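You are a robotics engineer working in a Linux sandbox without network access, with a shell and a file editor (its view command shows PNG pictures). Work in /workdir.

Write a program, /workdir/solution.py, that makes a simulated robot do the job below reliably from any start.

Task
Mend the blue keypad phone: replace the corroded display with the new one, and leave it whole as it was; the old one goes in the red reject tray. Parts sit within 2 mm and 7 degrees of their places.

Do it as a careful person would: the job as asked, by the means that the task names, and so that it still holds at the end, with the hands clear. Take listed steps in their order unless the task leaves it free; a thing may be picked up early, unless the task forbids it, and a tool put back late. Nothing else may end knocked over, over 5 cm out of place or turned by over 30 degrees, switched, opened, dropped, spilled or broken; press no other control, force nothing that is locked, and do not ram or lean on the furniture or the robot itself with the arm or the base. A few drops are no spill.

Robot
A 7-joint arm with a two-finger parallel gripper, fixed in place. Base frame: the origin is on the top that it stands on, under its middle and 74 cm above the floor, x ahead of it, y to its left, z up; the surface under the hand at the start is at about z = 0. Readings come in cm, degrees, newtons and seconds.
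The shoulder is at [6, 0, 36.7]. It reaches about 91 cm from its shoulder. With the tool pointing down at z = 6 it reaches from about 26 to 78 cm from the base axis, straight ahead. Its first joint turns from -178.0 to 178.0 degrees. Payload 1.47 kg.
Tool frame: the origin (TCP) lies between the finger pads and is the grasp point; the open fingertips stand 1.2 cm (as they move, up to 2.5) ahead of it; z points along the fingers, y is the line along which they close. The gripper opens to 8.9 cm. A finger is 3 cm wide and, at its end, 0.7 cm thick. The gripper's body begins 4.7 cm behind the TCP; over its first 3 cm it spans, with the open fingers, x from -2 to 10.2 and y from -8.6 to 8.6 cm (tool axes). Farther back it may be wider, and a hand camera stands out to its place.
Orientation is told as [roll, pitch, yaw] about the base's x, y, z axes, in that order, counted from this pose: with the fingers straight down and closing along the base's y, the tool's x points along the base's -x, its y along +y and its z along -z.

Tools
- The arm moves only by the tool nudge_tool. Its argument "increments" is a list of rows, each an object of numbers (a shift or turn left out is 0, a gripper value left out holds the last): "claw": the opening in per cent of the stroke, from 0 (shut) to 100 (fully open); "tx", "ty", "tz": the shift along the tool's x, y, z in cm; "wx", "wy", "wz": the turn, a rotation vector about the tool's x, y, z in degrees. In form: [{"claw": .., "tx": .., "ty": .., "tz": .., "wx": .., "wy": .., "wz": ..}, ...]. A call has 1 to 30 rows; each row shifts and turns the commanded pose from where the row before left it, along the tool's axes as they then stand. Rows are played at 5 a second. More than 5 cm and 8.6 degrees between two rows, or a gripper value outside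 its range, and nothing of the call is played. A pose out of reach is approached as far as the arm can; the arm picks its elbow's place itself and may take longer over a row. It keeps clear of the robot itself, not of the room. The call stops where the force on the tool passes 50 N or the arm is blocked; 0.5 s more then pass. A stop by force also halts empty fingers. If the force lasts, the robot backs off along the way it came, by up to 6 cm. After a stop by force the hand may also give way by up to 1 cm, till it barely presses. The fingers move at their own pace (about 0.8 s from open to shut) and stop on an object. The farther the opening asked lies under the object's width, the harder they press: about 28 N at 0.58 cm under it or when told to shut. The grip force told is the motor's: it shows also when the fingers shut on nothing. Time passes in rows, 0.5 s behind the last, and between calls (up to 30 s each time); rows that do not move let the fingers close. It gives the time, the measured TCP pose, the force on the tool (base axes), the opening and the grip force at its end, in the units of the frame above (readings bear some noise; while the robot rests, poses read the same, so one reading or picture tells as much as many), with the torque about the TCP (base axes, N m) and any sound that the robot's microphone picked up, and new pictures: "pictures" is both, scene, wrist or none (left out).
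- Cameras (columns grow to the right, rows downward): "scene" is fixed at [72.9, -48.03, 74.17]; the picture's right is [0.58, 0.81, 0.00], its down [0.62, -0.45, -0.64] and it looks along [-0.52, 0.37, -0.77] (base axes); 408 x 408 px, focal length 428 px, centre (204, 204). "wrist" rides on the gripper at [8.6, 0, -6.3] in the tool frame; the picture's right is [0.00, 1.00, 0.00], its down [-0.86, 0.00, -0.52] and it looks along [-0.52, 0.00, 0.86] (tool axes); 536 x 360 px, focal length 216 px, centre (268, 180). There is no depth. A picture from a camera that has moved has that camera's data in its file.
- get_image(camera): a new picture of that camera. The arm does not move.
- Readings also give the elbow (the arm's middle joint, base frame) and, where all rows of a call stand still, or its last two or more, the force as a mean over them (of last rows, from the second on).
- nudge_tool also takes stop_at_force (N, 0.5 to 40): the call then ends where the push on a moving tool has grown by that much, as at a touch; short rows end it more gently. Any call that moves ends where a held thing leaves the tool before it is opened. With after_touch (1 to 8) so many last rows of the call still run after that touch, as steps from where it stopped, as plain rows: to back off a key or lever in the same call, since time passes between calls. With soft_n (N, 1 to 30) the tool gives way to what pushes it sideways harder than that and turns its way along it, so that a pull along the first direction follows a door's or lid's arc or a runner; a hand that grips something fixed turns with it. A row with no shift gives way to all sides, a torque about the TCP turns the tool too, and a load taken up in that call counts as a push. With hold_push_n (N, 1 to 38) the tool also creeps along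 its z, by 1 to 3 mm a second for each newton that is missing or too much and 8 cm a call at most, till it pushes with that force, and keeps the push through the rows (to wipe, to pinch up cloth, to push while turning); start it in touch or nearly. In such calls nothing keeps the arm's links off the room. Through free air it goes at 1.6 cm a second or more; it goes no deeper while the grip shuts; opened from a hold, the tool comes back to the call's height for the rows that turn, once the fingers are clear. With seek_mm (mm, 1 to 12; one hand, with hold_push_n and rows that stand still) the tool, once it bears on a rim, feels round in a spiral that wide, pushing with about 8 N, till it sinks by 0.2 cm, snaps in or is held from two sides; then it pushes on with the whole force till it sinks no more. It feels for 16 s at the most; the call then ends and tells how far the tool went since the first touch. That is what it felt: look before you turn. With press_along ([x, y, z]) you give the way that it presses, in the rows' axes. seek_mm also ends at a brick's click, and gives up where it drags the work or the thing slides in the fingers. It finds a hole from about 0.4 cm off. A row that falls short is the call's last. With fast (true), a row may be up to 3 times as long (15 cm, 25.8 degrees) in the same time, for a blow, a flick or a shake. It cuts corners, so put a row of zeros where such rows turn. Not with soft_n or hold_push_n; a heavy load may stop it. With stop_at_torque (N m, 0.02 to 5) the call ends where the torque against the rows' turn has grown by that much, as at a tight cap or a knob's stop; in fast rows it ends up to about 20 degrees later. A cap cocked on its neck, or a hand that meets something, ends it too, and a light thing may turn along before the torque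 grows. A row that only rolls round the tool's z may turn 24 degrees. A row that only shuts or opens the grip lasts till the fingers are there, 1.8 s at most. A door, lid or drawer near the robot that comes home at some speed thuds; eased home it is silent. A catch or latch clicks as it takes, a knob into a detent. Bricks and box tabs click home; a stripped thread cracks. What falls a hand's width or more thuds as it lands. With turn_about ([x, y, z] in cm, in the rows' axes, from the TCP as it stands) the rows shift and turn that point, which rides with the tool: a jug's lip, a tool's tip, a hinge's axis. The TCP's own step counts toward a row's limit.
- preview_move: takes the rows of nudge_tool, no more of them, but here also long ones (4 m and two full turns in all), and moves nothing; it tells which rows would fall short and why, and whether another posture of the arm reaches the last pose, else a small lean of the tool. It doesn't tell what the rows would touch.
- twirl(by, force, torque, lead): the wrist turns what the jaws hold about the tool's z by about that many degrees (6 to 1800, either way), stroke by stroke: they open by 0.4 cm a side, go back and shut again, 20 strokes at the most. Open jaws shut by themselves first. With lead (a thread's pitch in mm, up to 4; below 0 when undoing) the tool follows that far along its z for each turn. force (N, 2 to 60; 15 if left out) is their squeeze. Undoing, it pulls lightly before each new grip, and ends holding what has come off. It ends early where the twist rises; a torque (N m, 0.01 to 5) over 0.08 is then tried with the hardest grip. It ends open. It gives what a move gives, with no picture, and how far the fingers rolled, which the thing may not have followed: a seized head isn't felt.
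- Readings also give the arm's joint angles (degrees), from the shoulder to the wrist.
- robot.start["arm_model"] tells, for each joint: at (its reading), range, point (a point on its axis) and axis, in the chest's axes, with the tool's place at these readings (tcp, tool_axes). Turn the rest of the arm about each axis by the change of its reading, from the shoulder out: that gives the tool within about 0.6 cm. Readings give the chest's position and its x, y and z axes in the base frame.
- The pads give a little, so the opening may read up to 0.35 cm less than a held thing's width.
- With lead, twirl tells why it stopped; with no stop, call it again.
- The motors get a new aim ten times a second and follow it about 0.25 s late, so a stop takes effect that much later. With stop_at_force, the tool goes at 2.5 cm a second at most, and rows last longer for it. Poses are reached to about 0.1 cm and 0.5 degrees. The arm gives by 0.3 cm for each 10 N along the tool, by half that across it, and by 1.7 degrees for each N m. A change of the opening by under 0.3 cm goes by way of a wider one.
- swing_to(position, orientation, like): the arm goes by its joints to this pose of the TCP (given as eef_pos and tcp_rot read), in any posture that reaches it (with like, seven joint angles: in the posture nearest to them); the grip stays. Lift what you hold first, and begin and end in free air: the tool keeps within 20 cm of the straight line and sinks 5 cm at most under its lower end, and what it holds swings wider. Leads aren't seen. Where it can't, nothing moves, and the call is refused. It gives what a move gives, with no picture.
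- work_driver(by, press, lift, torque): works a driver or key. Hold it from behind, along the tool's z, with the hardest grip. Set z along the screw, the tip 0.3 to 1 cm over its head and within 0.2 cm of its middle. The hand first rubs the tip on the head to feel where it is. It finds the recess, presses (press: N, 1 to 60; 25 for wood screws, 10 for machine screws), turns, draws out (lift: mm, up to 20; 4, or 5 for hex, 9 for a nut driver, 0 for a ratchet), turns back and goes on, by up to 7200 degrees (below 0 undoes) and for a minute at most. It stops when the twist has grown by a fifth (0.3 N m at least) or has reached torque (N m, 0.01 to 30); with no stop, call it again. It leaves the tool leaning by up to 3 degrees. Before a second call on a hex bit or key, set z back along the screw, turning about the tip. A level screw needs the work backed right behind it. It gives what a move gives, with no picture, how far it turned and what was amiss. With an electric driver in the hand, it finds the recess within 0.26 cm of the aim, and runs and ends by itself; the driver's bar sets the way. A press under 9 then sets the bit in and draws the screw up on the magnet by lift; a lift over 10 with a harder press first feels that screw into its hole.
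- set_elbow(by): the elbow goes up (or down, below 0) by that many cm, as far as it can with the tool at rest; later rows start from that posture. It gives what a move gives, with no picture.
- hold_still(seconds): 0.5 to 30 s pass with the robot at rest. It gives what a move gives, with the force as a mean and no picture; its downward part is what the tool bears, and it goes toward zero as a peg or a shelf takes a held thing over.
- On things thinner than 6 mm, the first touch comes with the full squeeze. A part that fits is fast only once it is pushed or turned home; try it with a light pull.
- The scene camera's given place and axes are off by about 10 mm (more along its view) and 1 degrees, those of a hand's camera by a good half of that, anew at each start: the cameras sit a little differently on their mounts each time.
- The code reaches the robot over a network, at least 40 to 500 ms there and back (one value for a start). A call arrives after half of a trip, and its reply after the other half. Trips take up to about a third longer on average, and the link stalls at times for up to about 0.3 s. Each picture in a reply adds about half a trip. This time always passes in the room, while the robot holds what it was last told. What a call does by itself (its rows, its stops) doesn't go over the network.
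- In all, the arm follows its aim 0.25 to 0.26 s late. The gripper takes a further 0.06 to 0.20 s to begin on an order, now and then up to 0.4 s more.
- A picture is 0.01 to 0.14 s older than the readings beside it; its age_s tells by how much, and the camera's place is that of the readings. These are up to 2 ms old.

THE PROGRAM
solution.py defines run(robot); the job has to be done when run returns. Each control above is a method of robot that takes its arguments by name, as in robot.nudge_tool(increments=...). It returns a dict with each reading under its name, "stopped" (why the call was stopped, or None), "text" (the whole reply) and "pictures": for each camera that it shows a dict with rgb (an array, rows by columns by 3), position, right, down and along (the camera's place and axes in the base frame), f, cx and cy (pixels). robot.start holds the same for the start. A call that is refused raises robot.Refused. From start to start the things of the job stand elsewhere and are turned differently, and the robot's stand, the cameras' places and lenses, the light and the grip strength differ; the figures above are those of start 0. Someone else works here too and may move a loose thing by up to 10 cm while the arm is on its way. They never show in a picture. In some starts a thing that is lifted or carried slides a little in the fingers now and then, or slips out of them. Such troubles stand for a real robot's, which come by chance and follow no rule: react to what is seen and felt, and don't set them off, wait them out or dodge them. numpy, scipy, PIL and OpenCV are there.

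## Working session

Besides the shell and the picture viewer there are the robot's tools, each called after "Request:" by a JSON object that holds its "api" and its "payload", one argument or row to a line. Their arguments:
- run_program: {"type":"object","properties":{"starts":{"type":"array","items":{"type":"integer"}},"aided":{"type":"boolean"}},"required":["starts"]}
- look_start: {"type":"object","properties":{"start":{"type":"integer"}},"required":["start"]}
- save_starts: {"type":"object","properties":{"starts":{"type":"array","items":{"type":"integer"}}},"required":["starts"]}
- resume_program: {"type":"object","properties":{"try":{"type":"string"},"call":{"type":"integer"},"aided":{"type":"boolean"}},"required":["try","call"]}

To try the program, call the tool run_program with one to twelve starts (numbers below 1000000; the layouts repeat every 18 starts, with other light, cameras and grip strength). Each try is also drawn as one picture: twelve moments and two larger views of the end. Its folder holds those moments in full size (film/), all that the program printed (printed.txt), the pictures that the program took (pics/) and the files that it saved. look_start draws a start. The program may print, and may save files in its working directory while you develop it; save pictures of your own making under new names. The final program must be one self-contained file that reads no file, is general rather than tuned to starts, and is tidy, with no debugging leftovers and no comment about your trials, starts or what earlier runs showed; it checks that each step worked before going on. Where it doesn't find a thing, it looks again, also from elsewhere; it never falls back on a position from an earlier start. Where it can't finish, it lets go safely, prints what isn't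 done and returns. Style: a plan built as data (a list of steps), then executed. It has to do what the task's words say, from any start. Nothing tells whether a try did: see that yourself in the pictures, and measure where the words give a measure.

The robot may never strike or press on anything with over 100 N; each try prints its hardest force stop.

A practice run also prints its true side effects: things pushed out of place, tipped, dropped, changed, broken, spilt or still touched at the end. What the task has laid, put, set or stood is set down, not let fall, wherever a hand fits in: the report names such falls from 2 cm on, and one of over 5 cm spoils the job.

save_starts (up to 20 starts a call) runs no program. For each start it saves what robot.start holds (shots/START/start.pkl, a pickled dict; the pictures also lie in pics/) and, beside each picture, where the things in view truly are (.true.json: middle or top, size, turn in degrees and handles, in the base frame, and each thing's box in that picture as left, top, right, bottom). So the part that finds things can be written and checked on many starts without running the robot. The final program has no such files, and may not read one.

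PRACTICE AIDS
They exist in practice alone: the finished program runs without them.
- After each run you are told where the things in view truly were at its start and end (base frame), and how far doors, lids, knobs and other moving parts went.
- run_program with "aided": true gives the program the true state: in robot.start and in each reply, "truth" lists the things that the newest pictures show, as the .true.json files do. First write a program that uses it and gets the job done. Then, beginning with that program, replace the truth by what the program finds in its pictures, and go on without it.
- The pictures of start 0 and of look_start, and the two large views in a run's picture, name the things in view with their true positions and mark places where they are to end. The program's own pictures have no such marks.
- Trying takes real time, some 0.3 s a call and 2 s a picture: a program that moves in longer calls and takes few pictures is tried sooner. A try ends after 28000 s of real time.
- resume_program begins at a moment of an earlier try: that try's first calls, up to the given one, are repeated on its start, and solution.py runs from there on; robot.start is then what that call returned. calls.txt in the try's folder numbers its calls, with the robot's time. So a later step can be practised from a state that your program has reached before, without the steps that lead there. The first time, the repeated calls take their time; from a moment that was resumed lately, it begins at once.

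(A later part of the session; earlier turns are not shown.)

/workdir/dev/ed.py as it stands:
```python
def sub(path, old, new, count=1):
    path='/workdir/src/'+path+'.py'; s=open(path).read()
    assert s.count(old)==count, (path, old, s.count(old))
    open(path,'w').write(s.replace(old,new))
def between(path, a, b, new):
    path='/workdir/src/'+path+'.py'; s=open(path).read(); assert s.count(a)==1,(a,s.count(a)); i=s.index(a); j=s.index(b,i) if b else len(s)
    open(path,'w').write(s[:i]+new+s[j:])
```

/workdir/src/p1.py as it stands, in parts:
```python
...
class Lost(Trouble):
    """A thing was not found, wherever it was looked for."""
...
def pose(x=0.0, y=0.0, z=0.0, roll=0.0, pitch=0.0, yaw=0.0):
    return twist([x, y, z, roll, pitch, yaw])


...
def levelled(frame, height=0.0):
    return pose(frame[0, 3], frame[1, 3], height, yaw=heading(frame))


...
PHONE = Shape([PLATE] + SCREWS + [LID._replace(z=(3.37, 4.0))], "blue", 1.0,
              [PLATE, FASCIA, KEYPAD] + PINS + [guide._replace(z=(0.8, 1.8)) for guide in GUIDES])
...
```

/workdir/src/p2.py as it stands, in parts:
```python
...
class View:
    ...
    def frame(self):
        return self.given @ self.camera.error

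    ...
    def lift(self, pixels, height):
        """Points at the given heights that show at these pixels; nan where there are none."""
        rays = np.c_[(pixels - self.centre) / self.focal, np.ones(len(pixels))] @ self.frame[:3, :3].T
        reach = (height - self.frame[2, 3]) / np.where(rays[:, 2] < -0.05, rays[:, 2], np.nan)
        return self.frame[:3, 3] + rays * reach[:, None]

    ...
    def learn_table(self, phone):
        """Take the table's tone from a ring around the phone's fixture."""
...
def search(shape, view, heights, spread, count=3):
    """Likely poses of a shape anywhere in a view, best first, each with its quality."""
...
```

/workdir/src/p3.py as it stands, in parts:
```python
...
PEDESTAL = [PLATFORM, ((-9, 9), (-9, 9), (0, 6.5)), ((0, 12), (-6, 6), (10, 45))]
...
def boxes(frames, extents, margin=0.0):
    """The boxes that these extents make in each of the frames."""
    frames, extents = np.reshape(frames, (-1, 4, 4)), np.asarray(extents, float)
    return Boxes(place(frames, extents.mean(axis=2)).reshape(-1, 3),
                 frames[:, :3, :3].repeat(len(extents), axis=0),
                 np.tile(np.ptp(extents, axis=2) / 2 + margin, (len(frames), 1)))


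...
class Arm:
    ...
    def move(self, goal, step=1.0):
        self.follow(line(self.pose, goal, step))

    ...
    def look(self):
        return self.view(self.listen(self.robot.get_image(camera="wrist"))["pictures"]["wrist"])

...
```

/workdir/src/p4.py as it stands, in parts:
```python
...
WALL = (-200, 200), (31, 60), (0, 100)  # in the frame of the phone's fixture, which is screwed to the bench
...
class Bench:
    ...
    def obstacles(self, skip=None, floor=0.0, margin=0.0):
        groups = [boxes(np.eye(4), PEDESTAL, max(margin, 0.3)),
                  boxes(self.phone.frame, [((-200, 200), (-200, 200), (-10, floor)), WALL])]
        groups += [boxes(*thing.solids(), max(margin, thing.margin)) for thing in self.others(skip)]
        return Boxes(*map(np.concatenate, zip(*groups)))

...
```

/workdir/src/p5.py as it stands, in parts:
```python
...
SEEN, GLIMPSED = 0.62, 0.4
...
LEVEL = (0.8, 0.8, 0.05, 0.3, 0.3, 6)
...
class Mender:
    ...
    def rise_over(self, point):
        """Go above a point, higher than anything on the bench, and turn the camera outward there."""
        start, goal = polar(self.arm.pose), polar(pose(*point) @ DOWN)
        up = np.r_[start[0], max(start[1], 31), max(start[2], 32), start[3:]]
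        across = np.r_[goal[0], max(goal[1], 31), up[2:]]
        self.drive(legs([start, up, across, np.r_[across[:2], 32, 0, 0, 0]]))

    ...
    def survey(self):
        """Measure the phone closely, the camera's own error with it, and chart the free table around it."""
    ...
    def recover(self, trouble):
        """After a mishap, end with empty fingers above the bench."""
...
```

```bash
cd /workdir && cat src/p5*
```

```text
# ---------------------------------------------------------------- the job

SEEN, GLIMPSED = 0.62, 0.4
# How far a thing may be from where it is believed to be: three shifts and three turns.
FLAT = (0.5, 0.5, 0.01, 0.1, 0.1, 3)
LEVEL = (0.8, 0.8, 0.05, 0.3, 0.3, 6)
BETWEEN = (0.2, 0.1, 0.01, 0.1, 0.1, 1)
SLID = (0.6, 0.1, 0.4, 1.5, 8, 1.5)
NEARBY = (0.3, 0.3, 0.15, 1.5, 1.5, 2.5)
ANYHOW = (0.6, 0.6, 0.6, 8, 8, 6)


class Mender:
    """Finds, takes and puts the parts, and checks each time that it has worked."""

    def __init__(self, robot):
        self.arm, self.bench = Arm(robot), Bench()
        self.first_pose = self.arm.pose
        self.first_view = self.overview = self.arm.view(robot.start["pictures"]["wrist"])
        self.scene_view = View(robot.start["pictures"]["scene"], self.arm.scene)
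        self.load = None

    # ---- getting about

    def way_to(self, goal, width, onward=()):
        """A free route to a pose that the arm can follow, together with the legs onward from it, or None."""
        ways = self.bench.ways(self.arm.pose, goal, width, self.load)
        return next((way for way in itertools.islice(ways, 4) if self.arm.can_drive([*way, *onward])), None)

    def drive(self, way):
        self.arm.drive(way, 2.5 if self.load else 4.5)
        self.check_load()

    def travel(self, goal):
        """Go to a pose by a free route; tells whether there was one."""
        way = self.way_to(goal, self.arm.width)
        if way is not None:
            self.drive(way)
        return way is not None

    def regroup(self, bearing):
        """Take the empty hand up into free air, at this bearing if it can get there, and straighten the arm."""
        now = polar(self.arm.pose)
        for station in ([bearing, 31, 32, 0, 0, 0], [now[0], 31, 32, 0, 0, now[5]], now + [0, 3, 16, 0, 0, 0]):
            if self.travel(from_polar(np.array(station))):
                return self.arm.straighten()

    def unwind(self):
        if self.arm.is_wound() and not self.load:
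            self.regroup(polar(self.arm.pose)[0])

    def check_load(self):
        if self.load and self.arm.width < self.load.grasp.grip.width - 0.4:
            raise Slip("the part is no longer between the fingers")

    # ---- looking

    def look(self, hide_load=True):
        view = self.arm.look()
        if self.bench.leaflet.frame is not None:
            view.hide(self.bench.leaflet.corners(), 2)
        if self.load and hide_load:
            view.hide(place(self.arm.pose @ self.load.held, self.load.part.shape.edges), 6)
        return view

    def look_at(self, point, height, apart_from=None):
        """A view of a point from the nearest pose that shows it and its surroundings, or None."""
        height, marks = 7 if self.load else height, np.arange(-12, 12.1, 2)
        spots = np.array(list(itertools.product(point[0] + marks, point[1] + marks, [height],
                                                [0], [0], range(0, 360, 30))))
        tools = twist(spots) @ DOWN
        eyes = tools @ inverse(self.first_pose) @ self.first_view.frame
        around = point + np.array([(x, y, 0) for x in (-4, 0, 4) for y in (-4, 0, 4)])
        pixels = self.first_view.project(around, eye=eyes)
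        hidden = 1 - self.first_view.shows(pixels.reshape(-1, 2)).reshape(len(tools), -1).mean(axis=1)
        cost = (np.linalg.norm(eyes[:, :3, 3] - point, axis=1) + 20 * hidden + np.abs(polar(tools)[:, 5]) / 30
                + np.linalg.norm(pixels[:, 4] - self.first_view.centre, axis=1) / 40
                + 2 * np.maximum(0, 24 - polar(tools)[:, 1]))
        usable = self.bench.passable(tools, STROKE, self.load) & (hidden < 0.5)
        if apart_from is not None:
            usable &= np.linalg.norm(eyes[:, :3, 3] - apart_from.frame[:3, 3], axis=1) > 8
        rays = twist(np.c_[np.linspace(point, eyes[usable, :3, 3], 12)[3:].reshape(-1, 3),
                           np.zeros((9 * usable.sum(), 3))])
        usable[usable] = ~collides(rays, [((-1, 1),) * 3], self.bench.obstacles()).reshape(9, -1)[1:].any(axis=0)
        self.unwind()
        for tool in tools[usable][np.argsort(cost[usable])][:40:5]:
            if self.travel(tool):
                if not self.load:
                    self.arm.set_opening(STROKE)
                view = self.look()
                self.bench.chart(view)
                return view
        return None

    def confirm(self, thing, view):
        """Whether a view shows a thing about where it is believed to be; corrects its pose if so."""
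        frame, score = track(thing.shape, thing.frame, [view], NEARBY if thing.seat else LEVEL)
        thing.sure = score > SEEN
        if thing.sure:
            self.note(thing, frame, [view])
        return thing.sure

    def note(self, thing, frame, views):
        """Take a measured pose as the thing's own, made exact in height where it lies flat."""
        bench, flat = self.bench, thing.resting(frame)
        if flat is not None:
            frame = levelled(polish(thing.shape, flat, views, flat, np.array(FLAT)), flat[2, 3])
        if thing.frame is not None and distance(thing.frame, frame) > 0.8:
            thing.failed_tools.clear()
        thing.frame, thing.sure = frame, True
        if thing is bench.new_display and frame[2, 3] == STAND_TOP:
            bench.stand.frame = levelled(frame)

    def close_up(self, part, expected):
        """Pose of a part between the fingers.  Its expected height and tilt stand unless it has plainly slid."""
        view = self.look(hide_load=False)
        frame, score = track(part.shape, expected, [view], BETWEEN)
        slid, slid_score = track(part.shape, frame, [view], SLID)
        if slid_score > score + 0.025 and np.abs(offset(expected, slid)[2:5] / [0.17, 2, 2.5]).max() > 1:
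            frame, score = slid, slid_score
        if score < SEEN:
            raise Trouble(f"the {part.name} cannot be made out between the fingers")
        return frame

    def likely_spots(self, thing, heights):
        """Points to look at for a thing, and from how high: its last place, hints from afar, then all around."""
        if thing.frame is not None:
            yield thing.frame[:3, 3], 10
        afar = self.arm.look_from_afar()
        if self.bench.leaflet.frame is not None:
            afar.hide(self.bench.leaflet.corners(), 2)
        for view in (afar, self.overview):
            for frame, score in search(thing.shape, view, heights, LEVEL, 2)[:1]:
                if score > GLIMPSED:
                    yield frame[:3, 3], 10
        for spot in ((0, 0), (17, 3), (-20, 0), (0, -12), (-20, -12), (17, -12), (20, 14), (-35, 0), (30, 0)):
            yield place(self.bench.phone.frame, np.array([[*spot, 0]]))[0], 18

    def find(self, thing):
        """Search for a thing until two close views agree on its pose."""
        heights, spread = ((0, 0.6, 1.3, 2.0, 2.7, 3.5), ANYHOW) if thing.seat else ((0,), LEVEL)
        for point, height in self.likely_spots(thing, heights):
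            for _ in range(3):
                first = self.look_at(point, height)
                found = search(thing.shape, first, heights, spread) if first else []
                if not found or found[0][1] < GLIMPSED:
                    break
                moved = np.linalg.norm(found[0][0][:2, 3] - point[:2])
                point, was_close, height = found[0][0][:3, 3], height == 10 and moved < 4, 10
                if was_close:
                    second = self.look_at(point, height, first)
                    views = [first, second] if second else [first]
                    found += search(thing.shape, second, heights, spread, 2) if second else []
                    frame, score = max((track(thing.shape, frame, views, spread) for frame, _ in found),
                                       key=lambda fit: fit[1])
                    if score > SEEN:
                        return self.note(thing, track(thing.shape, frame, views, np.multiply(spread, 0.5))[0], views)
                    break
        raise Lost(f"the {thing.name} was not found")

    # ---- the first look round

    def rise_over(self, point):
        """Go above a point, higher than anything on the bench, and turn the camera outward there."""
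        start, goal = polar(self.arm.pose), polar(pose(*point) @ DOWN)
        up = np.r_[start[0], max(start[1], 31), max(start[2], 32), start[3:]]
        across = np.r_[goal[0], max(goal[1], 31), up[2:]]
        self.drive(legs([start, up, across, np.r_[across[:2], 32, 0, 0, 0]]))

    def find_phone(self):
        """Find the phone and the leaflet from high up."""
        bench, arm = self.bench, self.arm
        hints = [hint for view in (self.first_view, self.scene_view) for hint in search(PHONE, view, [0], LEVEL, 2)]
        frame, score = max(hints, key=lambda hint: hint[1], default=(None, 0))
        self.rise_over(frame[:3, 3] if score > SEEN else self.scene_view.lift(self.scene_view.centre[None], 0)[0])
        overhead = arm.pose
        for turn in (0, 70, -70):
            arm.move(overhead @ pose(yaw=turn), 4)
            view = arm.look()
            for thing in (bench.phone, bench.leaflet):
                found = search(thing.shape, view, [0], LEVEL, 4) if thing.frame is None else []
                if found and found[0][1] > 0.68:
                    thing.frame = levelled(found[0][0])
                    if thing is bench.phone:
                        self.overview = view
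                        view.learn_table(thing.frame)
                        self.scene_view.learn_table(thing.frame)
            if bench.phone.frame is not None and bench.leaflet.frame is not None:
                break
        if bench.phone.frame is None:
            raise Lost("the phone was not found")

    def survey(self):
        """Measure the phone closely, the camera's own error with it, and chart the free table around it."""
        bench, views = self.bench, [self.overview]
        bearing, radius = polar(bench.phone.frame @ DOWN)[:2]
        for aside, out, height, turn in ((0, 5, 19, 0), (-2, 2, 11, 90), (0, 2, 9, 0), (2, 2, 11, -90)):
            station = np.array([bearing + np.degrees(aside / radius), max(radius, 22) + out, height, 0, 0, turn])
            if self.travel(from_polar(station)):
                views.append(self.arm.look())
        phone = calibrate(views, bench.phone.frame)
        if len(views) < 3 or quality(PHONE, phone, views) < SEEN:
            raise Trouble("the phone could not be measured")
        bench.phone.frame = max((phone, phone @ pose(yaw=180)),
                                key=lambda frame: quality(COVER, frame @ bench.cover.seat.frame, views[1:]))
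        for part in (bench.cover, bench.housing, bench.board, bench.old_display):
            part.frame = bench.phone.frame @ part.seat.frame
            part.sure = part.seated = True
        if bench.leaflet.frame is not None:
            bench.leaflet.frame = levelled(track(LEAFLET, bench.leaflet.frame, views, LEVEL)[0])
        for view in views:
            bench.chart(view)
            if bench.leaflet.frame is not None:
                view.hide(bench.leaflet.corners(), 2)

    def locate(self, name):
        self.find(getattr(self.bench, name))

    # ---- taking

    def options(self, part, target):
        """Grasps that might do, best first, each with the place to bring the part to: the target or a halfway stop."""
        options, halfway = [], self.resting_place(part)
        for cost, grasp in self.bench.free_grasps(part):
            tool = self.bench.phone.frame @ part.seat.frame @ grasp.frame
            if part.seated:
                cost += 10 * (abs(polar(tool)[5]) > 110) + 20 * (not fits_phone(grasp.grip))
            if not target.exact or (fits_phone(grasp.grip) and tool[:3, 0] @ part.seat.tool[:3, 0] > 0):
                options.append((cost, grasp, target))
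            if type(halfway) is not type(target):
                options.append((cost + 7, grasp, halfway))
        return [option[1:] for option in sorted(options, key=lambda option: option[0])]

    def choose(self, part, target):
        """The best grasp and stop with which the part can be taken and brought on, and the way to it; or None."""
        bench, arm, goals, tries = self.bench, self.arm, {}, 0
        for grasp, stop in self.options(part, target):
            tool, load = part.frame @ grasp.frame, Load(part, grasp, grasp.held)
            clear = bench.over(tool, load, tool[:3, 2])
            if clear is None or not bench.passable((tool @ BACK)[None], grasp.opening, None)[0]:
                continue
            if stop not in goals:
                goals[stop] = stop.goals()
            places = list(itertools.islice(stop.approaches(goals[stop], load), 4))
            if not places:
                continue
            if abs(arm.width - grasp.opening) > 0.3:
                arm.set_opening(grasp.opening)
            there_and_back = [tool[None], clear[None]]
            way = self.way_to(tool @ BACK, grasp.opening, there_and_back)
            for goal, over in places if way is not None else ():
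                carry = next(bench.ways(clear, over, grasp.grip.width, load), None)
                if carry is not None and arm.can_drive([*way, clear[None], *carry, (goal @ inverse(grasp.held))[None]]):
                    return grasp, way, stop
            tries += 1
            if tries == 30:
                break
        return None

    def take(self, part, grasp, way):
        """Go to the part, look at it once more, grip it and lift it."""
        arm, grip, expected = self.arm, grasp.grip, part.frame
        part.failed_tools.append(expected @ grasp.frame)
        arm.set_opening(grasp.opening)
        self.drive(way)
        if not self.confirm(part, self.look()) or distance(part.frame, expected) > 0.8:
            raise Trouble(f"the {part.name} is not where it was")
        tool, part.sure = part.frame @ grasp.frame, False
        arm.move(tool @ pose(z=-2.0))
        touched = arm.feel(tool, tool[:3, 2], 0.4) if grip.feel else arm.reach_in(tool)
        miss = offset(tool, arm.pose)
        if miss[2] < (-0.3 if touched else min(-0.3, 1.3 * grip.tip)):
            raise Trouble(f"the fingers did not get down beside the {part.name}")
        if part.seat.seen is None:
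            part.seat.seen, part.seat.tool = self.close_up(part, part.frame), tool
        part.seated = False
        arm.set_opening(grip.width - 0.6)
        if abs(arm.width - grip.width) > 0.35:
            arm.set_opening(grasp.opening)
            raise Trouble(f"the fingers did not close on the {part.name}")
        self.load = Load(part, grasp, pose(x=-miss[0], z=-miss[2]) @ grasp.held)
        part.failed_tools.clear()
        clear = self.bench.over(arm.pose, self.load, tool[:3, 2])
        arm.move(arm.pose @ pose(z=-1.0), 0.12)
        self.check_load()
        if clear is not None:
            arm.move(clear, 0.5)

    # ---- putting

    def carry(self, target):
        """Bring the load over the best free goal of the target; gives that goal."""
        self.load.part.frame = self.arm.pose @ self.load.held
        for goal, over in itertools.islice(target.approaches(target.goals(), self.load), 6):
            if self.travel(over):
                return goal
        raise Trouble(f"there is no way to carry the {self.load.part.name} to its place")

    def put(self, target):
        """Set the load down at the target, where things may have been moved meanwhile, and let go of it."""
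        bench, part = self.bench, self.load.part
        for _ in range(3):
            goal = self.carry(target)
            if target.base is bench.tray:
                before = bench.tray.frame
                if not self.confirm(bench.tray, self.look()):
                    self.find(bench.tray)
                if distance(before, bench.tray.frame) > 0.5:
                    continue
            tool = goal @ inverse(self.load.held)
            touched = self.arm.feel(tool, SINK, 0.6)
            self.check_load()
            if touched and self.arm.pose[2, 3] < tool[2, 3] + 0.7:
                self.release()
                self.arm.move(self.arm.pose @ BACK, 0.7)
                self.confirm(part, self.look())
                return
            self.arm.move(raised(tool, CRUISE + 0.2))
            for thing in [target.base] if target.base else [bench.tray, bench.new_display]:
                if thing is not part:
                    self.find(thing)
        raise Trouble(f"the {part.name} could not be set down")

    def release(self, push=0.0):
        part, grasp, held = self.load
        part.frame, self.load = self.arm.pose @ held, None
        self.arm.set_opening(grasp.opening, push)

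    def fit(self, target):
        """Put the load into its seat in the phone, and check that it lies there as it did, and has latched."""
        arm, part = self.arm, self.load.part
        wanted = arm.latches + part.seat.latches
        self.carry(target)
        self.insert(target)
        if part.seat.latches and arm.latches < wanted:
            arm.sink(0.7, 12)
        self.release(0.15 * part.seat.latches)
        part.frame = self.close_up(part, part.seat.seen)
        aside, above, _ = target.miss(part.frame)
        arm.move(arm.pose @ BACK, 0.7)
        self.confirm(part, self.look())
        if not part.seat.latches:
            part.seated = aside < 0.13 and above < 0.11
        elif aside < 0.25 and above < 0.6:
            part.seated = arm.latches >= wanted or self.press_home(part, wanted)
        if not part.seated:
            raise Trouble(f"the {part.name} does not lie in its seat")

    def insert(self, target):
        """Lower the load into its seat, at the aim and then at spots around it, until it goes all the way."""
        arm, (part, grasp, _) = self.arm, self.load
        clear, play = (1.0, 0.35) if part.seat.latches else (0.5, 0.07)
        for scatter in np.linspace(0, 0.1, 7):
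            held = inverse(arm.pose) @ self.close_up(part, arm.pose @ self.load.held)
            self.load = Load(part, grasp, held)
            goal = part.seat.seen @ pose(*RANDOM.uniform(-scatter, scatter, 2))
            tool = raised(goal @ inverse(held), 0.15)
            if not self.bench.has_room(tool[None], part, grasp.grip.width, grasp.opening)[0]:
                raise Trouble(f"the {part.name} has slid too far in the fingers")
            arm.line_up(raised(goal, clear), held)
            arm.sink(clear + 0.4)
            self.check_load()
            above_rib = arm.pose[2, 3] - fingertip(grasp.grip.width) - goal[2, 3] - part.seat.rib
            if min(target.miss(arm.pose @ held)[2], above_rib) < play:
                return
            arm.move(raised(arm.pose, clear + 0.2), 0.15)
        raise Trouble(f"the {part.name} does not go into its seat")

    def press_home(self, part, wanted):
        """Press a part down with the shut fingertips; tells whether the wanted count of latches is then reached."""
        arm, top = self.arm, part.shape.solids[:, 2, 1].max()
        tool = min((part.seat.seen @ pose(z=top + fingertip(0), yaw=side) @ DOWN for side in (0, 180)),
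                   key=lambda tool: abs(polar(tool)[5]))
        if self.travel(raised(tool, 2.0)):
            arm.set_opening(0)
            for force in (20, 32):
                if arm.latches < wanted:
                    arm.feel(tool, SINK, 1.6, force)
            arm.move(raised(tool, 2.0))
        return arm.latches >= wanted

    # ---- mishaps

    def resting_place(self, part):
        return (OnBattery if part is self.bench.board else OnTable)(self.bench, part)

    def lay_down(self):
        """Lower the load where it is until it rests on something, and let go."""
        self.arm.feel(raised(self.arm.pose, -(self.arm.pose @ self.load.held)[2, 3]), SINK, 0.3)
        self.release()

    def back_off(self):
        """Draw the empty hand back along its axis until it is clear of everything."""
        tools = self.arm.pose @ twist(np.outer(np.arange(0, 4.1, 0.5), [0, 0, -1, 0, 0, 0]))
        self.arm.move(tools[np.argmax([*self.bench.passable(tools[:-1], self.arm.width, None), True])], 0.7)

    def recover(self, trouble):
        """After a mishap, end with empty fingers above the bench."""
        if self.load:
            part = self.load.part
            try:
                if not isinstance(trouble, Slip):
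                    return self.put(self.resting_place(part))
            except Slip:
                pass
            except Trouble:
                with contextlib.suppress(Trouble):
                    if self.load:
                        self.lay_down()
            if self.load:
                self.release()
            part.frame, part.sure = levelled(part.frame), False
        for _ in range(2):
            with contextlib.suppress(Trouble):
                return self.back_off()

    # ---- the steps

    def transfer(self, name, destination):
        """Bring a part to its destination, by way of a halfway stop where one grasp will not do for both ends."""
        part = getattr(self.bench, name)
        target = destination(self.bench, part)
        for _ in range(4):
            if not (part.sure or part.seated):
                self.find(part)
            if target.reached():
                return
            self.unwind()
            choice = self.choose(part, target)
            if choice is None:
                self.regroup(polar(part.frame @ DOWN)[0])
                choice = self.choose(part, target)
            if choice is None:
                part.sure = False
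                raise Trouble(f"there is no way to take hold of the {part.name}")
            grasp, way, stop = choice
            self.take(part, grasp, way)
            (self.fit if stop.exact else self.put)(stop)
        raise Trouble(f"the {part.name} has not come to its place")

    def stand_clear(self):
        """Lift the open hand well above the work."""
        station = polar(self.arm.pose)
        self.arm.set_opening(STROKE)
        self.travel(from_polar(np.r_[station[0], max(station[1], 28), max(station[2], 18), 0, 0, 0]))

    def perform(self, step):
        """Do a step, and try it again whatever slips or shifts on the way."""
        for tries_left in reversed(range(step.tries)):
            try:
                return step.action(self, *step.arguments)
            except (Trouble, self.arm.robot.Refused) as trouble:
                self.recover(trouble)
                if not tries_left:
                    raise
                print(f"Trying again: {trouble}.")


Step = namedtuple("Step", "title tries action arguments", defaults=((),))
PLAN = [
    Step("find the phone", 2, Mender.find_phone),
    Step("measure the phone and the room around it", 2, Mender.survey),
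    Step("find the new display", 3, Mender.locate, ("new_display",)),
    Step("find the reject tray", 3, Mender.locate, ("tray",)),
    Step("take off the battery cover", 12, Mender.transfer, ("cover", OnTable)),
    Step("take out the inner housing with the battery", 12, Mender.transfer, ("housing", OnTable)),
    Step("lift out the circuit board", 12, Mender.transfer, ("board", OnBattery)),
    Step("put the corroded display in the reject tray", 12, Mender.transfer, ("old_display", InTray)),
    Step("seat the new display", 16, Mender.transfer, ("new_display", InPhone)),
    Step("put the circuit board back on its pins", 12, Mender.transfer, ("board", InPhone)),
    Step("snap the inner housing back", 12, Mender.transfer, ("housing", InPhone)),
    Step("snap the battery cover back", 12, Mender.transfer, ("cover", InPhone)),
    Step("move the hand clear", 2, Mender.stand_clear),
]


def run(robot):
    mender = Mender(robot)
    for index, step in enumerate(PLAN):
        try:
            mender.perform(step)
        except (Trouble, robot.Refused) as trouble:
            print(f"Stopped: {trouble}.")
            print("Not done:", "; ".join(later.title for later in PLAN[index:]) + ".")
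            return
        print(f"Done: {step.title}.")
```

```bash
cd /workdir && cat dev/build.sh dev/wrap.py dev/show.sh dev/ed.py dev/t13.py; ls runs | tail -30; nproc
```

```text
#!/bin/bash
cd /workdir; cat src/p[1-5].py > final.py
if [ "$1" = final ]; then cp final.py solution.py; else cat final.py dev/wrap.py "$@" > solution.py; fi
python -c "import ast;ast.parse(open('solution.py').read())" && wc -l final.py


# ======== DEV HARNESS
import pickle, time, traceback, functools
np.set_printoptions(precision=2, suppress=True, linewidth=200)
_LOG = open('log.txt', 'w'); _T0 = time.process_time(); _S = dict(t=0, n=0, W={}, m=None, depth=0)
_print = print
def log(*a): _print('[%5.0f c%3d cpu%4.0f]' % (_S['t'], _S['n'], time.process_time() - _T0), *a, file=_LOG, flush=True)
def print(*a): log('PRINT', *a); _print(*a)
NAMES = {id(COVER): 'blue battery cover', id(HOUSING): 'grey inner housing', id(BOARD): 'red circuit board', id(OLD_DISPLAY): 'corroded display',
         id(NEW_DISPLAY): 'new display', id(TRAY): 'red reject tray', id(LEAFLET): 'leaflet', id(PHONE): 'phone fascia'}
def PF(F):
    m = _S['m']; P = m.bench.phone.frame if m and m.bench.phone.frame is not None else np.eye(4)
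    G = inverse(P) @ F; return '(%.2f %.2f %.2f yaw %.1f tilt %.1f)' % (*G[:3, 3], heading(G), tilt(G))
def TR(shape):
    t = _S['W'].get(NAMES.get(id(shape)))
    return '' if not t else 'TRUE ' + PF(pose(*t['centre'][:2], t['foot_top_z'][0], yaw=t['yaw']))[:-9] + 'tilt %s)' % t['tilt']
class Spy:
    def __init__(s, r): s.r = r; s.start = r.start; s.Refused = r.Refused
    def __getattr__(s, name):
        def call(**k):
            if name == 'nudge_tool' and 'inject' in globals(): 
                o = inject(s, k)
                if o: return o
            o = getattr(s.r, name)(**k); _S['n'] += name != 'preview_move'; _S['t'] = o.get('t', _S['t'])
            for t in o.get('truth') or []: _S['W'][t['name']] = t
            extra = [x for x in o['text'].split('\n') if x.startswith(('heard', 'the '))]
            if name == 'preview_move':
                if 'would fall short' in o: log('      preview', len(k['increments']), o['would fall short'][:110])
            elif name == 'nudge_tool':
                if extra or (o['stopped'] and 'changed by' not in o['stopped']): log('      EVENT', o['stopped'], extra)
            elif name == 'swing_to': log('      swing', np.array(k['like']).round(), np.array(o['joint angles']).round(), extra or '')
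            elif name == 'get_image':
                m = _S['m']; log('      picture', k['camera'], extra or '')
                pickle.dump(dict(pic=o['pictures'][k['camera']], truth=o.get('truth'), pose=m.arm.pose, width=m.arm.width, error=m.arm.wrist.error, table=m.arm.wrist.table,
                                 things={t.name: t.frame for t in m.bench.things}, load=m.load and (m.load.part.name, m.load.held)), open('%03d.pkl' % _S['n'], 'wb'))
            return o
        return call
def _wrap(owner, name, after=None, before=None):
    f = getattr(owner, name) if owner else globals()[name]
    @functools.wraps(f)
    def g(*a, **k):
        if before: before(*a, **k)
        _S['depth'] += name in ('search', 'calibrate')
        try: r = f(*a, **k)
        finally: _S['depth'] -= name in ('search', 'calibrate')
        if after: after(r, *a, **k)
        return r
    setattr(owner, name, g) if owner else globals().__setitem__(name, g)
_wrap(None, 'track', lambda r, sh, st, v, sp: _S['depth'] or log('    track', NAMES.get(id(sh)), len(v), 'q %.2f' % r[1], PF(r[0]), 'from', PF(st), TR(sh)))
_wrap(None, 'search', lambda r, sh, *a: log('    search', NAMES.get(id(sh)), ' '.join('%.2f %s' % (q, PF(F)) for F, q in r), TR(sh)))
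_wrap(None, 'calibrate', lambda r, v, p: log('    calibrate', len(v), offset(np.eye(4), v[0].camera.error), 'phone', r[:3, 3], heading(r), 'q', [round(quality(PHONE, r, [x]), 2) for x in v],
      'dir', [round(quality(COVER, r @ pose(z=3.3, yaw=y), v[1:]), 3) for y in (0, 180)], v[0].camera.table))
_wrap(Mender, 'choose', lambda r, m, part, t: log('  choose', part.name, type(t).__name__, r and (tuple(r[0].grip), r[0].opening, 'psi %.0f' % polar(part.frame @ r[0].frame)[5], type(r[2]).__name__)))
_wrap(Mender, 'carry', lambda r, m, t: log('  carried to', PF(r), 'at', PF(m.arm.pose @ m.load.held)))
_wrap(Mender, 'look_at', lambda r, m, p, h, a=None: log('  look_at', PF(pose(*p)), h, r and (PF(m.arm.pose), 'psi %.0f' % polar(m.arm.pose)[5])))
_wrap(Mender, 'close_up', lambda r, m, p, e: log('  close_up', offset(e, r), 'vs seen', p.seat.seen is not None and offset(p.seat.seen, r), 'in tool', offset(m.arm.pose @ DOWN, r), 'w', m.arm.width))
_wrap(Mender, 'press_home', lambda r, m, p, w: log('  pressed', r))
_wrap(Mender, 'note', lambda r, m, t, f, v: log('    noted', t.name, PF(t.frame), TR(t.shape)))
_wrap(Mender, 'drive', lambda r, m, w: log('      joints', m.arm.joints.round()))
_wrap(InPhone, 'miss', lambda r, t, f: log('    miss', np.array(r), offset(t.part.seat.seen, f)))
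_wrap(Arm, 'line_up', lambda r, a, g, h: log('    lined', offset(g, a.pose @ h)))
_wrap(Arm, 'sink', lambda r, a, d, f=2.5: d > .31 and log('    sink', r, 'F', f, 'z %.2f' % a.pose[2, 3]))
_wrap(Arm, 'feel', lambda r, a, g, d, b, f=2.5: log('    feel', r, 'F', f, 'miss', (inverse(_S['m'].bench.phone.frame)[:3, :3] @ (a.pose[:3, 3] - g[:3, 3])), _S['m'].load and PF(a.pose @ _S['m'].load.held)))
_wrap(Mender, '__init__', None, lambda m, r: _S.__setitem__('m0', m))
_init = Mender.__init__
def _i(m, r): _init(m, r); _S['m'] = m
Mender.__init__ = _i
_run = run
def run(robot):
    try: _run(Spy(robot))
    except Exception: log(traceback.format_exc()); _print(traceback.format_exc()[-1500:])
    log('END')
_wrap(Arm, 'reach_in', lambda r, a, g: log('    reach_in', r, offset(g, a.pose)))
_wrap(Arm, 'set_opening', lambda r, a, w, p=0: abs(a.width - w) > .2 and log('    opening', w, a.width))
#!/bin/bash
# brief log of one run
grep -v "picture\|  track\|  search\|joints\|look_at\|Done:\|preview" /workdir/runs/$1/log.txt | sed 's/np.float64//g; s/ cpu *[0-9]*\]/]/; s/  */ /g; s/stopped in row [0-9]*: the force on the tool changed.*as the tool got//; s/; the commanded pose is now the measured one//' | cut -c1-${2:-200}

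def sub(path, old, new, count=1):
    path='/workdir/src/'+path+'.py'; s=open(path).read()
    assert s.count(old)==count, (path, old, s.count(old))
    open(path,'w').write(s.replace(old,new))
def between(path, a, b, new):
    path='/workdir/src/'+path+'.py'; s=open(path).read(); assert s.count(a)==1,(a,s.count(a)); i=s.index(a); j=s.index(b,i) if b else len(s)
    open(path,'w').write(s[:i]+new+s[j:])
from t9 import *
class FakeArm:
    def __init__(s,p): s.pose=p; s.width=8.9; s.n=0
    def set_opening(s,w): s.width=w
    def can_drive(s,way): s.n+=1; return True
def PF(b,F):
    G=inverse(b.phone.frame)@F; return '(%.1f %.1f %.1f y%.0f t%.0f)'%(*G[:3,3],heading(G),tilt(G))
for i in map(int,sys.argv[1:]):
    b,W=mkbench(i)
    if b.tray.frame is None: b.tray.frame=b.phone.frame@pose(-21,0,0,yaw=20)
    b.new_display.frame[2,3]=STAND_TOP
    c=place(inverse(b.phone.frame),b.cells.reshape(-1,3)); b.table=((c[:,1]>-20.5)&(c[:,1]<15)&(abs(c[:,0])<35)).reshape(b.table.shape)
    for e in PEDESTAL[:1]: b.table&=~((b.cells[...,0]>e[0][0]-2)&(b.cells[...,0]<e[0][1]+2)&(b.cells[...,1]>e[1][0]-2)&(b.cells[...,1]<e[1][1]+2))
    m=Mender.__new__(Mender); m.bench=b; m.load=None; m.arm=FakeArm(from_polar(np.array([polar(b.phone.frame@DOWN)[0],31,20,0,0,0])))
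    print('== layout',i)
    for st in PLAN[4:-1]:
        part=getattr(b,st.arguments[0]); target=st.arguments[1](b,part)
        for k in range(3):
            t0=time.time(); ch=m.choose(part,target)
            if not ch: print('  NONE',part.name); break
            g,way,stop=ch; tool=part.frame@g.frame; was=part.frame
            if part.seat.tool is None: part.seat.tool=tool
            m.load=load=Load(part,g,g.held); part.seated=False; m.arm.pose=b.over(tool,load,tool[:3,2]); part.frame=m.arm.pose@g.held
            for goal,over in itertools.islice(stop.approaches(stop.goals(),load),6):
                w=m.way_to(over,g.grip.width)
                if w is not None: break
            else: print('  NO CARRY')
            top=max((np.concatenate(w)@g.held)[:,2,3])
            if part is b.new_display or top>4.6: print('  %-17s %-9s tip %.2f x %.1f e%d lean %d skew %d op %.1f psi %.0f ->'%(part.name,type(stop).__name__,g.grip.tip,g.grip.x,g.grip.endwise,g.grip.lean,g.grip.skew,g.opening,polar(tool)[5]),PF(b,goal),'r %.0f psi %.0f'%tuple(polar(over)[[1,5]]),'legs',len(way),len(w),'top %.1f'%top,'%.1fs'%(time.time()-t0))
            part.frame=levelled(goal,part.levels[np.argmin(abs(part.levels-goal[2,3]+.5*(tilt(goal)>1)))]); m.load=None; m.arm.pose=goal@inverse(g.held)@BACK
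            if stop is target: part.seated=stop.exact; break
022_start29
023_start16
024_start16
025_start16
026_start16
027_start16
028_start0
029_start0
029_start3
030_start16
031_start16
031_start2
032_start17
032_start2
033_start10
033_start17
033_start2
033_start4
034_start2
035_start0
035_start1
035_start11
035_start16
035_start2
035_start6
035_start8
035_start9
036_start9
037_start0
038_start0
2
```

```bash
cd /workdir/dev && cp -r ../src src_v4 && cat > /tmp/e.py <<'EOF'
from ed import *
sub('p4', '''        groups = [boxes(np.eye(4), PEDESTAL, max(margin, 0.3)),
                  boxes(self.phone.frame, [((-200, 200), (-200, 200), (-10, floor)), WALL])]
''', '''        groups = [boxes(np.eye(4), PEDESTAL, max(margin, 0.3)),
                  boxes(np.eye(4), [((-200, 200), (-200, 200), (-10, floor))])]
        groups += [] if self.phone.frame is None else [boxes(self.phone.frame, [WALL])]
''')
sub('p5', '''        for tries_left in reversed(range(step.tries)):
            try:
                return step.action(self, *step.arguments)
            except (Trouble, self.arm.robot.Refused) as trouble:
                self.recover(trouble)
                if not tries_left:
                    raise
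''', '''        vain_searches = 0
        for tries_left in reversed(range(step.tries)):
            try:
                return step.action(self, *step.arguments)
            except (Trouble, self.arm.robot.Refused) as trouble:
                self.recover(trouble)
                vain_searches += isinstance(trouble, Lost)
                if not tries_left or vain_searches == 3:
                    raise
''')
between('p5', '    def find_phone(self):', '    def survey(self):', '''    def scan_from(self, point):
        """Look around from high above a point for the phone and the leaflet."""
        bench, arm = self.bench, self.arm
        self.rise_over(point)
        overhead = arm.pose
        for turn in (0, 70, -70):
            arm.move(overhead @ pose(yaw=turn), 4)
            view = arm.look()
            for thing in (bench.phone, bench.leaflet):
                found = search(thing.shape, view, [0], LEVEL, 4) if thing.frame is None else []
                if found and found[0][1] > PLAIN:
                    thing.frame = levelled(found[0][0])
                    if thing is bench.phone:
                        self.overview = view
                        view.learn_table(thing.frame)
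                        self.scene_view.learn_table(thing.frame)
            if bench.phone.frame is not None and bench.leaflet.frame is not None:
                return

    def find_phone(self):
        """Look for the phone where the first pictures hint at it, then in the middle of the scene."""
        hints = [hint for view in (self.first_view, self.scene_view) for hint in search(PHONE, view, [0], LEVEL, 2)]
        points = [frame[:3, 3] for frame, score in sorted(hints, key=lambda hint: -hint[1])[:1] if score > SEEN]
        for point in points + [self.scene_view.lift(self.scene_view.centre[None], 0)[0]]:
            self.scan_from(point)
            if self.bench.phone.frame is not None:
                return
        raise Lost("the phone was not found")

''')
sub('p5', 'SEEN, GLIMPSED = 0.62, 0.4', 'PLAIN, SEEN, GLIMPSED = 0.68, 0.62, 0.4')
EOF
PYTHONPATH=. python /tmp/e.py && cd .. && dev/build.sh && awk 'length>120' src/*.py; cat dev/t9.py | head -40; cd dev; time python t13.py 2 1 8 4 9
```

```text
1545 final.py
from vt import *
LEAF={}
def mkbench(i):
    W=lay(i); b=Bench(); c=W['blue battery cover']
    b.phone.frame=tpose(c,0)
    for p in (b.cover,b.housing,b.board,b.old_display): p.frame=b.phone.frame@p.seat.frame; p.sure=p.seated=True
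    b.new_display.frame=tpose(W['new display']); b.stand.frame=levelled(b.new_display.frame)
    if 'red reject tray' in W: b.tray.frame=tpose(W['red reject tray'])
    if 'leaflet' in W: b.leaflet.frame=tpose(W['leaflet'],0)@pose(y=-9.65)
    else:
        s,sc,wr=startviews(i); sc.learn_table(b.phone.frame); wr.learn_table(b.phone.frame)
        f=max(search(LEAFLET,sc,[0],LEVEL,4)+search(LEAFLET,wr,[0],LEVEL,4),key=lambda r:r[1]); print('leaf',f[1],offset(b.phone.frame,f[0]))
        b.leaflet.frame=levelled(f[0])
    return b,W
if __name__=='__main__':
  for i in range(18):
    b,W=mkbench(i); part=b.new_display
    for p in (b.cover,b.housing,b.board,b.old_display): p.frame=None
    ok=[]
    for endwise,side,lean,x,skew in itertools.product((0,1),(0,180),range(-45,46,5),(0,-.8,.8,-1.5,1.5),(0,-8,8)):
        width=(3.8,4.4)[endwise]; tip=-.45 if lean else .15
        anchor=1.5*lean/45; height=tip+(1.5-abs(anchor))*np.sin(np.radians(abs(lean)))
        tool=part.frame@pose(yaw=90*endwise)@pose(x,0,height,yaw=side+skew)@pose(pitch=lean)@DOWN@pose(x=-anchor,z=-fingertip(width))
        w=width+.5+.4*bool(skew)
        if not b.has_room(tool[None],part,w)[0]: continue
        ap=np.array([tool,tool@pose(z=-1.75),tool@BACK,raised(tool,1.2),raised(tool,2.0)])
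        if not b.has_room(ap,part,w).all(): continue
        m=[g for g in (0,.3,.6,1,1.5,2) if not collides(ap,HAND+fingers(w),boxes(np.eye(4),PEDESTAL),g).any()][-1]
        ok.append((abs(lean)/15+abs(x)+abs(skew)/4+endwise,endwise,lean,x,skew,round(polar(tool)[5]),m,bool(b.passable(ap[2:3],w,None)[0])))
    ok.sort(); print(i,len(ok),'m>=1:',sum(o[6]>=1 for o in ok),[o[1:] for o in ok[:3]],'|',[o[1:] for o in ok if o[6]>=1][:3])
== layout 2
  new display       OnTable   tip -0.45 x 0.8 e1 lean -20 skew 8 op 5.7 psi -165 -> (-13.5 -4.5 0.0 y0 t0) r 36 psi 106 legs 3 4 top 4.5 4.0s
  new display       InPhone   tip 0.15 x 0.0 e0 lean 0 skew 0 op 4.8 psi 16 -> (-3.0 0.0 2.0 y0 t0) r 28 psi 31 legs 2 1 top 3.3 2.5s
leaf 0.9320849632832839 [ 1.61 13.5   0.01 -0.06 -0.38 -0.96]
== layout 1
  new display       OnTable   tip -0.45 x 0.0 e1 lean 10 skew 0 op 5.4 psi -17 -> (-24.0 10.5 0.0 y0 t0) r 54 psi -69 legs 1 2 top 3.8 4.3s
  new display       InPhone   tip 0.15 x 0.0 e0 lean 0 skew 0 op 4.8 psi 22 -> (-3.0 -0.0 2.0 y0 t0) r 30 psi 18 legs 1 1 top 3.3 2.0s
== layout 8
  new display       OnTable   tip -0.45 x 0.0 e0 lean 10 skew 0 op 4.8 psi 8 -> (-12.0 -16.5 0.0 y0 t0) r 39 psi -11 legs 1 2 top 3.5 2.4s
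  new display       InPhone   tip 0.15 x 0.0 e0 lean 0 skew 0 op 4.8 psi -11 -> (-3.0 -0.0 2.0 y0 t0) r 30 psi 18 legs 1 1 top 3.3 2.0s
leaf 0.8841205686758775 [-3.83 13.15 -0.    0.33 -0.05  0.47]
== layout 4
  new display       OnTable   tip -0.45 x 0.0 e1 lean 10 skew -8 op 5.7 psi -14 -> (-28.5 7.5 0.0 y0 t0) r 51 psi -70 legs 4 4 top 3.9 9.4s
  new display       InPhone   tip 0.15 x 0.0 e0 lean 0 skew 0 op 4.8 psi 20 -> (-3.0 0.0 2.0 y0 t0) r 24 psi 24 legs 1 1 top 3.3 1.2s
leaf 0.8781196931891475 [-13.    11.01   0.05  -0.03   0.63   2.75]
== layout 9
  new display       OnTable   tip -0.45 x 0.0 e0 lean -35 skew 0 op 4.8 psi 74 -> (-15.0 -15.0 0.0 y-0 t0) r 43 psi -23 legs 4 2 top 6.1 29.3s
  new display       InPhone   tip 0.15 x 0.0 e0 lean 0 skew 0 op 4.8 psi -19 -> (-3.0 0.0 2.0 y-0 t0) r 29 psi 1 legs 2 1 top 3.3 2.6s
real	1m56.654s
user	1m52.076s
sys	0m5.497s
```

Request:
{"api": "run_program", "payload": {
  "starts": [9,3,5,7,12,13],
  "aided": true
}}

```text
start 9: the program ran to its end; ended at 1826 s after 1309 calls; force stops 0; side effects: none; picture: runs/039_start9/film.png
truly, at the start (base frame, cm): new display middle [24.3, -4.7, 1.6], turned -125.0 degrees; phone fascia middle [24.7, 17.7, 2.2], turned -135.0 degrees; grey inner housing middle [24.7, 17.7, 2.7], turned -135.0 degrees; blue battery cover middle [24.7, 17.7, 3.7], turned -135.0 degrees; tray top [34.0, 34.5, 0.4], turned -135.0 degrees; red reject tray middle [34.0, 34.5, 1.0], turned -135.0 degrees
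truly, at the end (base frame, cm): keypad middle [22.9, 15.8, 2.2], turned -135.0 degrees; new display middle [31.0, -9.9, 0.3], turned -135.0 degrees; red circuit board middle [14.9, 24.9, 2.2], turned -135.0 degrees; round speaker middle [17.7, 27.6, 2.4], turned -135.0 degrees; phone fascia middle [24.7, 17.7, 2.2], turned -135.0 degrees; grey inner housing middle [16.3, 26.2, 0.9], turned -135.0 degrees; blue battery cover middle [40.7, 27.2, 0.4], turned -135.0 degrees; corroded display middle [34.1, 34.6, 0.7], turned -135.0 degrees; tray top [34.0, 34.5, 0.4], turned -135.0 degrees; small parts board middle [24.3, -4.7, 0.7], turned -125.0 degrees; leaflet middle [48.8, 11.6, 13.3], turned -134.0 degrees; red reject tray middle [34.0, 34.5, 1.0], turned -135.0 degrees
Done: find the phone.
Done: measure the phone and the room around it.
Done: find the new display.
Done: find the reject tray.
Done: take off the battery cover.
Trying again: the part slipped out of the fingers.
Done: take out the inner housing with the battery.
Done: lift out the circuit board.
Done: put the corroded display in the reject tray.
Trying again: the new display has not come to its place.
Trying again: the part slipped out of the fingers.
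Trying again: the new display has not come to its place.
Trying again: the new display has not come to its place.
Trying again: the new display has not come to its place.
Trying again: the new display has not come to its place.
Trying again: the new display has not come to its place.
Trying again: the new display has not come to its place.
Trying again: the new display has not come to its place.
Trying again: the new display has not come to its place.
Trying again: the new display has not come to its place.
Trying again: the new display has not come to its place.
Trying again: the new display has not come to its place.
Trying again: the new display has not come to its place.
Trying again: the new display has not come to its place.
Stopped: the new display has not come to its place.
Not done: seat the new display; put the circuit board back on its pins; snap the inner housing back; snap the battery cover back; move the hand clear.

start 3: the program ran to its end; ended at 389 s after 271 calls; force stops 0; side effects: none; picture: runs/039_start3/film.png
truly, at the start (base frame, cm): new display middle [-4.5, -16.7, 1.6], turned 120.0 degrees; phone fascia middle [10.6, -24.7, 2.2], turned 135.0 degrees; grey inner housing middle [10.6, -24.7, 2.7], turned 135.0 degrees; blue battery cover middle [10.6, -24.7, 3.7], turned 135.0 degrees; tray top [25.2, -35.2, 0.4], turned 106.0 degrees; leaflet middle [-4.4, -40.3, 13.3], turned 135.0 degrees; small parts board middle [-4.5, -16.7, 0.7], turned 120.0 degrees; red reject tray middle [25.2, -35.2, 1.0], turned 106.0 degrees
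truly, at the end (base frame, cm): phone fascia middle [10.6, -24.7, 2.2], turned 135.0 degrees; grey inner housing middle [10.6, -24.7, 2.7], turned 135.0 degrees; blue battery cover middle [10.6, -24.7, 3.7], turned 135.0 degrees; corroded display middle [25.3, -35.3, 0.7], turned 137.0 degrees; tray top [25.2, -35.2, 0.4], turned 106.0 degrees; leaflet middle [-4.4, -40.3, 13.3], turned 135.0 degrees; red reject tray middle [25.2, -35.2, 1.0], turned 106.0 degrees; small parts board middle [-4.5, -16.7, 0.7], turned 120.0 degrees
Done: find the phone.
Done: measure the phone and the room around it.
Done: find the new display.
Done: find the reject tray.
Done: take off the battery cover.
Done: take out the inner housing with the battery.
Done: lift out the circuit board.
Done: put the corroded display in the reject tray.
Done: seat the new display.
Done: put the circuit board back on its pins.
Done: snap the inner housing back.
Trying again: the battery cover has slid too far in the fingers.
Done: snap the battery cover back.
Done: move the hand clear.

start 5: the program ran to its end; ended at 420 s after 286 calls; force stops 0; side effects: none; picture: runs/039_start5/film.png
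truly, at the start (base frame, cm): new display middle [-5.2, -16.7, 1.6], turned 108.0 degrees; phone fascia middle [10.6, -24.7, 2.2], turned 135.0 degrees; grey inner housing middle [10.6, -24.7, 2.7], turned 135.0 degrees; blue battery cover middle [10.6, -24.7, 3.7], turned 135.0 degrees; tray top [26.2, -40.6, 0.4], turned 173.0 degrees; leaflet middle [-3.4, -41.3, 13.3], turned 136.0 degrees; red reject tray middle [26.2, -40.6, 1.0], turned 173.0 degrees
truly, at the end (base frame, cm): phone fascia middle [10.6, -24.7, 2.2], turned 135.0 degrees; grey inner housing middle [10.6, -24.7, 2.7], turned 135.0 degrees; blue battery cover middle [10.6, -24.7, 3.7], turned 135.0 degrees; corroded display middle [26.0, -40.5, 0.7], turned 143.0 degrees; tray top [26.2, -40.6, 0.4], turned 173.0 degrees; leaflet middle [-3.4, -41.3, 13.3], turned 136.0 degrees; small parts board middle [-5.2, -16.7, 0.7], turned 108.0 degrees; red reject tray middle [26.2, -40.6, 1.0], turned 173.0 degrees
Done: find the phone.
Done: measure the phone and the room around it.
Done: find the new display.
Done: find the reject tray.
Done: take off the battery cover.
Done: take out the inner housing with the battery.
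Done: lift out the circuit board.
Done: put the corroded display in the reject tray.
Done: seat the new display.
Done: put the circuit board back on its pins.
Done: snap the inner housing back.
Done: snap the battery cover back.
Done: move the hand clear.

start 7: the program ran to its end; ended at 2194 s after 1805 calls; force stops 0; side effects: none; picture: runs/039_start7/film.png
truly, at the start (base frame, cm): new display middle [-2.7, -19.6, 1.6], turned 163.0 degrees; phone fascia middle [10.6, -24.7, 2.2], turned 135.0 degrees; grey inner housing middle [10.6, -24.7, 2.7], turned 135.0 degrees; blue battery cover middle [10.6, -24.7, 3.7], turned 135.0 degrees; tray top [27.5, -44.9, 0.4], turned 123.0 degrees; leaflet middle [0.2, -44.7, 13.3], turned 135.0 degrees; red reject tray middle [27.5, -44.9, 1.0], turned 123.0 degrees; small parts board middle [-2.7, -19.6, 0.7], turned 163.0 degrees
truly, at the end (base frame, cm): keypad middle [8.8, -22.9, 2.2], turned 135.0 degrees; new display middle [-11.7, -17.1, 0.3], turned 135.0 degrees; red circuit board middle [20.9, -18.3, 2.2], turned 135.0 degrees; round speaker middle [23.6, -21.1, 2.4], turned 135.0 degrees; phone fascia middle [10.6, -24.7, 2.2], turned 135.0 degrees; grey inner housing middle [22.3, -19.6, 0.9], turned 135.0 degrees; blue battery cover middle [32.8, -32.4, 0.4], turned 135.0 degrees; corroded display middle [27.4, -44.8, 0.7], turned 123.0 degrees; tray top [27.5, -44.9, 0.4], turned 123.0 degrees; small parts board middle [-2.7, -19.6, 0.7], turned 163.0 degrees; leaflet middle [0.2, -44.7, 13.3], turned 135.0 degrees
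Done: find the phone.
Done: measure the phone and the room around it.
Done: find the new display.
Done: find the reject tray.
Done: take off the battery cover.
Done: take out the inner housing with the battery.
Done: lift out the circuit board.
Done: put the corroded display in the reject tray.
Trying again: the fingers did not get down beside the new display.
Trying again: the new display has not come to its place.
Trying again: the new display has not come to its place.
Trying again: the new display has not come to its place.
Trying again: the new display has not come to its place.
Trying again: the new display has not come to its place.
Trying again: the new display has not come to its place.
Trying again: the new display has not come to its place.
Trying again: the new display has not come to its place.
Trying again: the new display has not come to its place.
Trying again: the new display has not come to its place.
Trying again: the new display has not come to its place.
Trying again: the new display has not come to its place.
Trying again: the new display has not come to its place.
Trying again: the new display has not come to its place.
Stopped: the new display has not come to its place.
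Not done: seat the new display; put the circuit board back on its pins; snap the inner housing back; snap the battery cover back; move the hand clear.

start 12: the program ran to its end; ended at 518 s after 305 calls; force stops 0; side effects: none; picture: runs/039_start12/film.png
truly, at the start (base frame, cm): new display middle [1.6, -18.1, 1.6], turned 111.0 degrees; grey inner housing middle [17.7, -24.7, 2.7], turned 135.0 degrees; blue battery cover middle [17.7, -24.7, 3.7], turned 135.0 degrees; tray top [34.8, -41.6, 0.4], turned 99.0 degrees; red reject tray middle [34.8, -41.6, 1.0], turned 99.0 degrees
truly, at the end (base frame, cm): grey inner housing middle [17.7, -24.7, 2.7], turned 134.0 degrees; blue battery cover middle [17.7, -24.7, 3.7], turned 135.0 degrees; corroded display middle [35.0, -41.8, 0.7], turned 129.0 degrees; tray top [34.8, -41.7, 0.4], turned 99.0 degrees; leaflet middle [1.0, -39.5, 13.3], turned 135.0 degrees; small parts board middle [1.6, -18.1, 0.7], turned 111.0 degrees; red reject tray middle [34.8, -41.7, 1.0], turned 99.0 degrees
Done: find the phone.
Done: measure the phone and the room around it.
Done: find the new display.
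Done: find the reject tray.
Done: take off the battery cover.
Done: take out the inner housing with the battery.
Done: lift out the circuit board.
Done: put the corroded display in the reject tray.
Done: seat the new display.
Done: put the circuit board back on its pins.
Done: snap the inner housing back.
Trying again: the battery cover is not where it was.
Done: snap the battery cover back.
Done: move the hand clear.

start 13: the program ran to its end; ended at 377 s after 266 calls; force stops 0; side effects: none; picture: runs/039_start13/film.png
truly, at the start (base frame, cm): new display middle [4.8, -19.1, 1.6], turned 122.0 degrees; phone fascia middle [17.7, -24.7, 2.2], turned 135.0 degrees; grey inner housing middle [17.7, -24.7, 2.7], turned 135.0 degrees; blue battery cover middle [17.7, -24.7, 3.7], turned 135.0 degrees; tray top [32.3, -38.6, 0.4], turned 136.0 degrees; leaflet middle [5.8, -43.6, 13.3], turned 134.0 degrees; small parts board middle [4.8, -19.1, 0.7], turned 122.0 degrees
truly, at the end (base frame, cm): grey inner housing middle [17.7, -24.7, 2.7], turned 135.0 degrees; blue battery cover middle [17.7, -24.7, 3.7], turned 135.0 degrees; corroded display middle [32.3, -38.6, 0.7], turned 135.0 degrees; tray top [32.3, -38.7, 0.4], turned 135.0 degrees; small parts board middle [4.8, -19.1, 0.7], turned 122.0 degrees; leaflet middle [5.8, -43.6, 13.3], turned 134.0 degrees; red reject tray middle [32.3, -38.7, 1.0], turned 135.0 degrees
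Done: find the phone.
Done: measure the phone and the room around it.
Done: find the new display.
Done: find the reject tray.
Done: take off the battery cover.
Done: take out the inner housing with the battery.
Done: lift out the circuit board.
Done: put the corroded display in the reject tray.
Done: seat the new display.
Done: put the circuit board back on its pins.
Done: snap the inner housing back.
Done: snap the battery cover back.
Done: move the hand clear.
```

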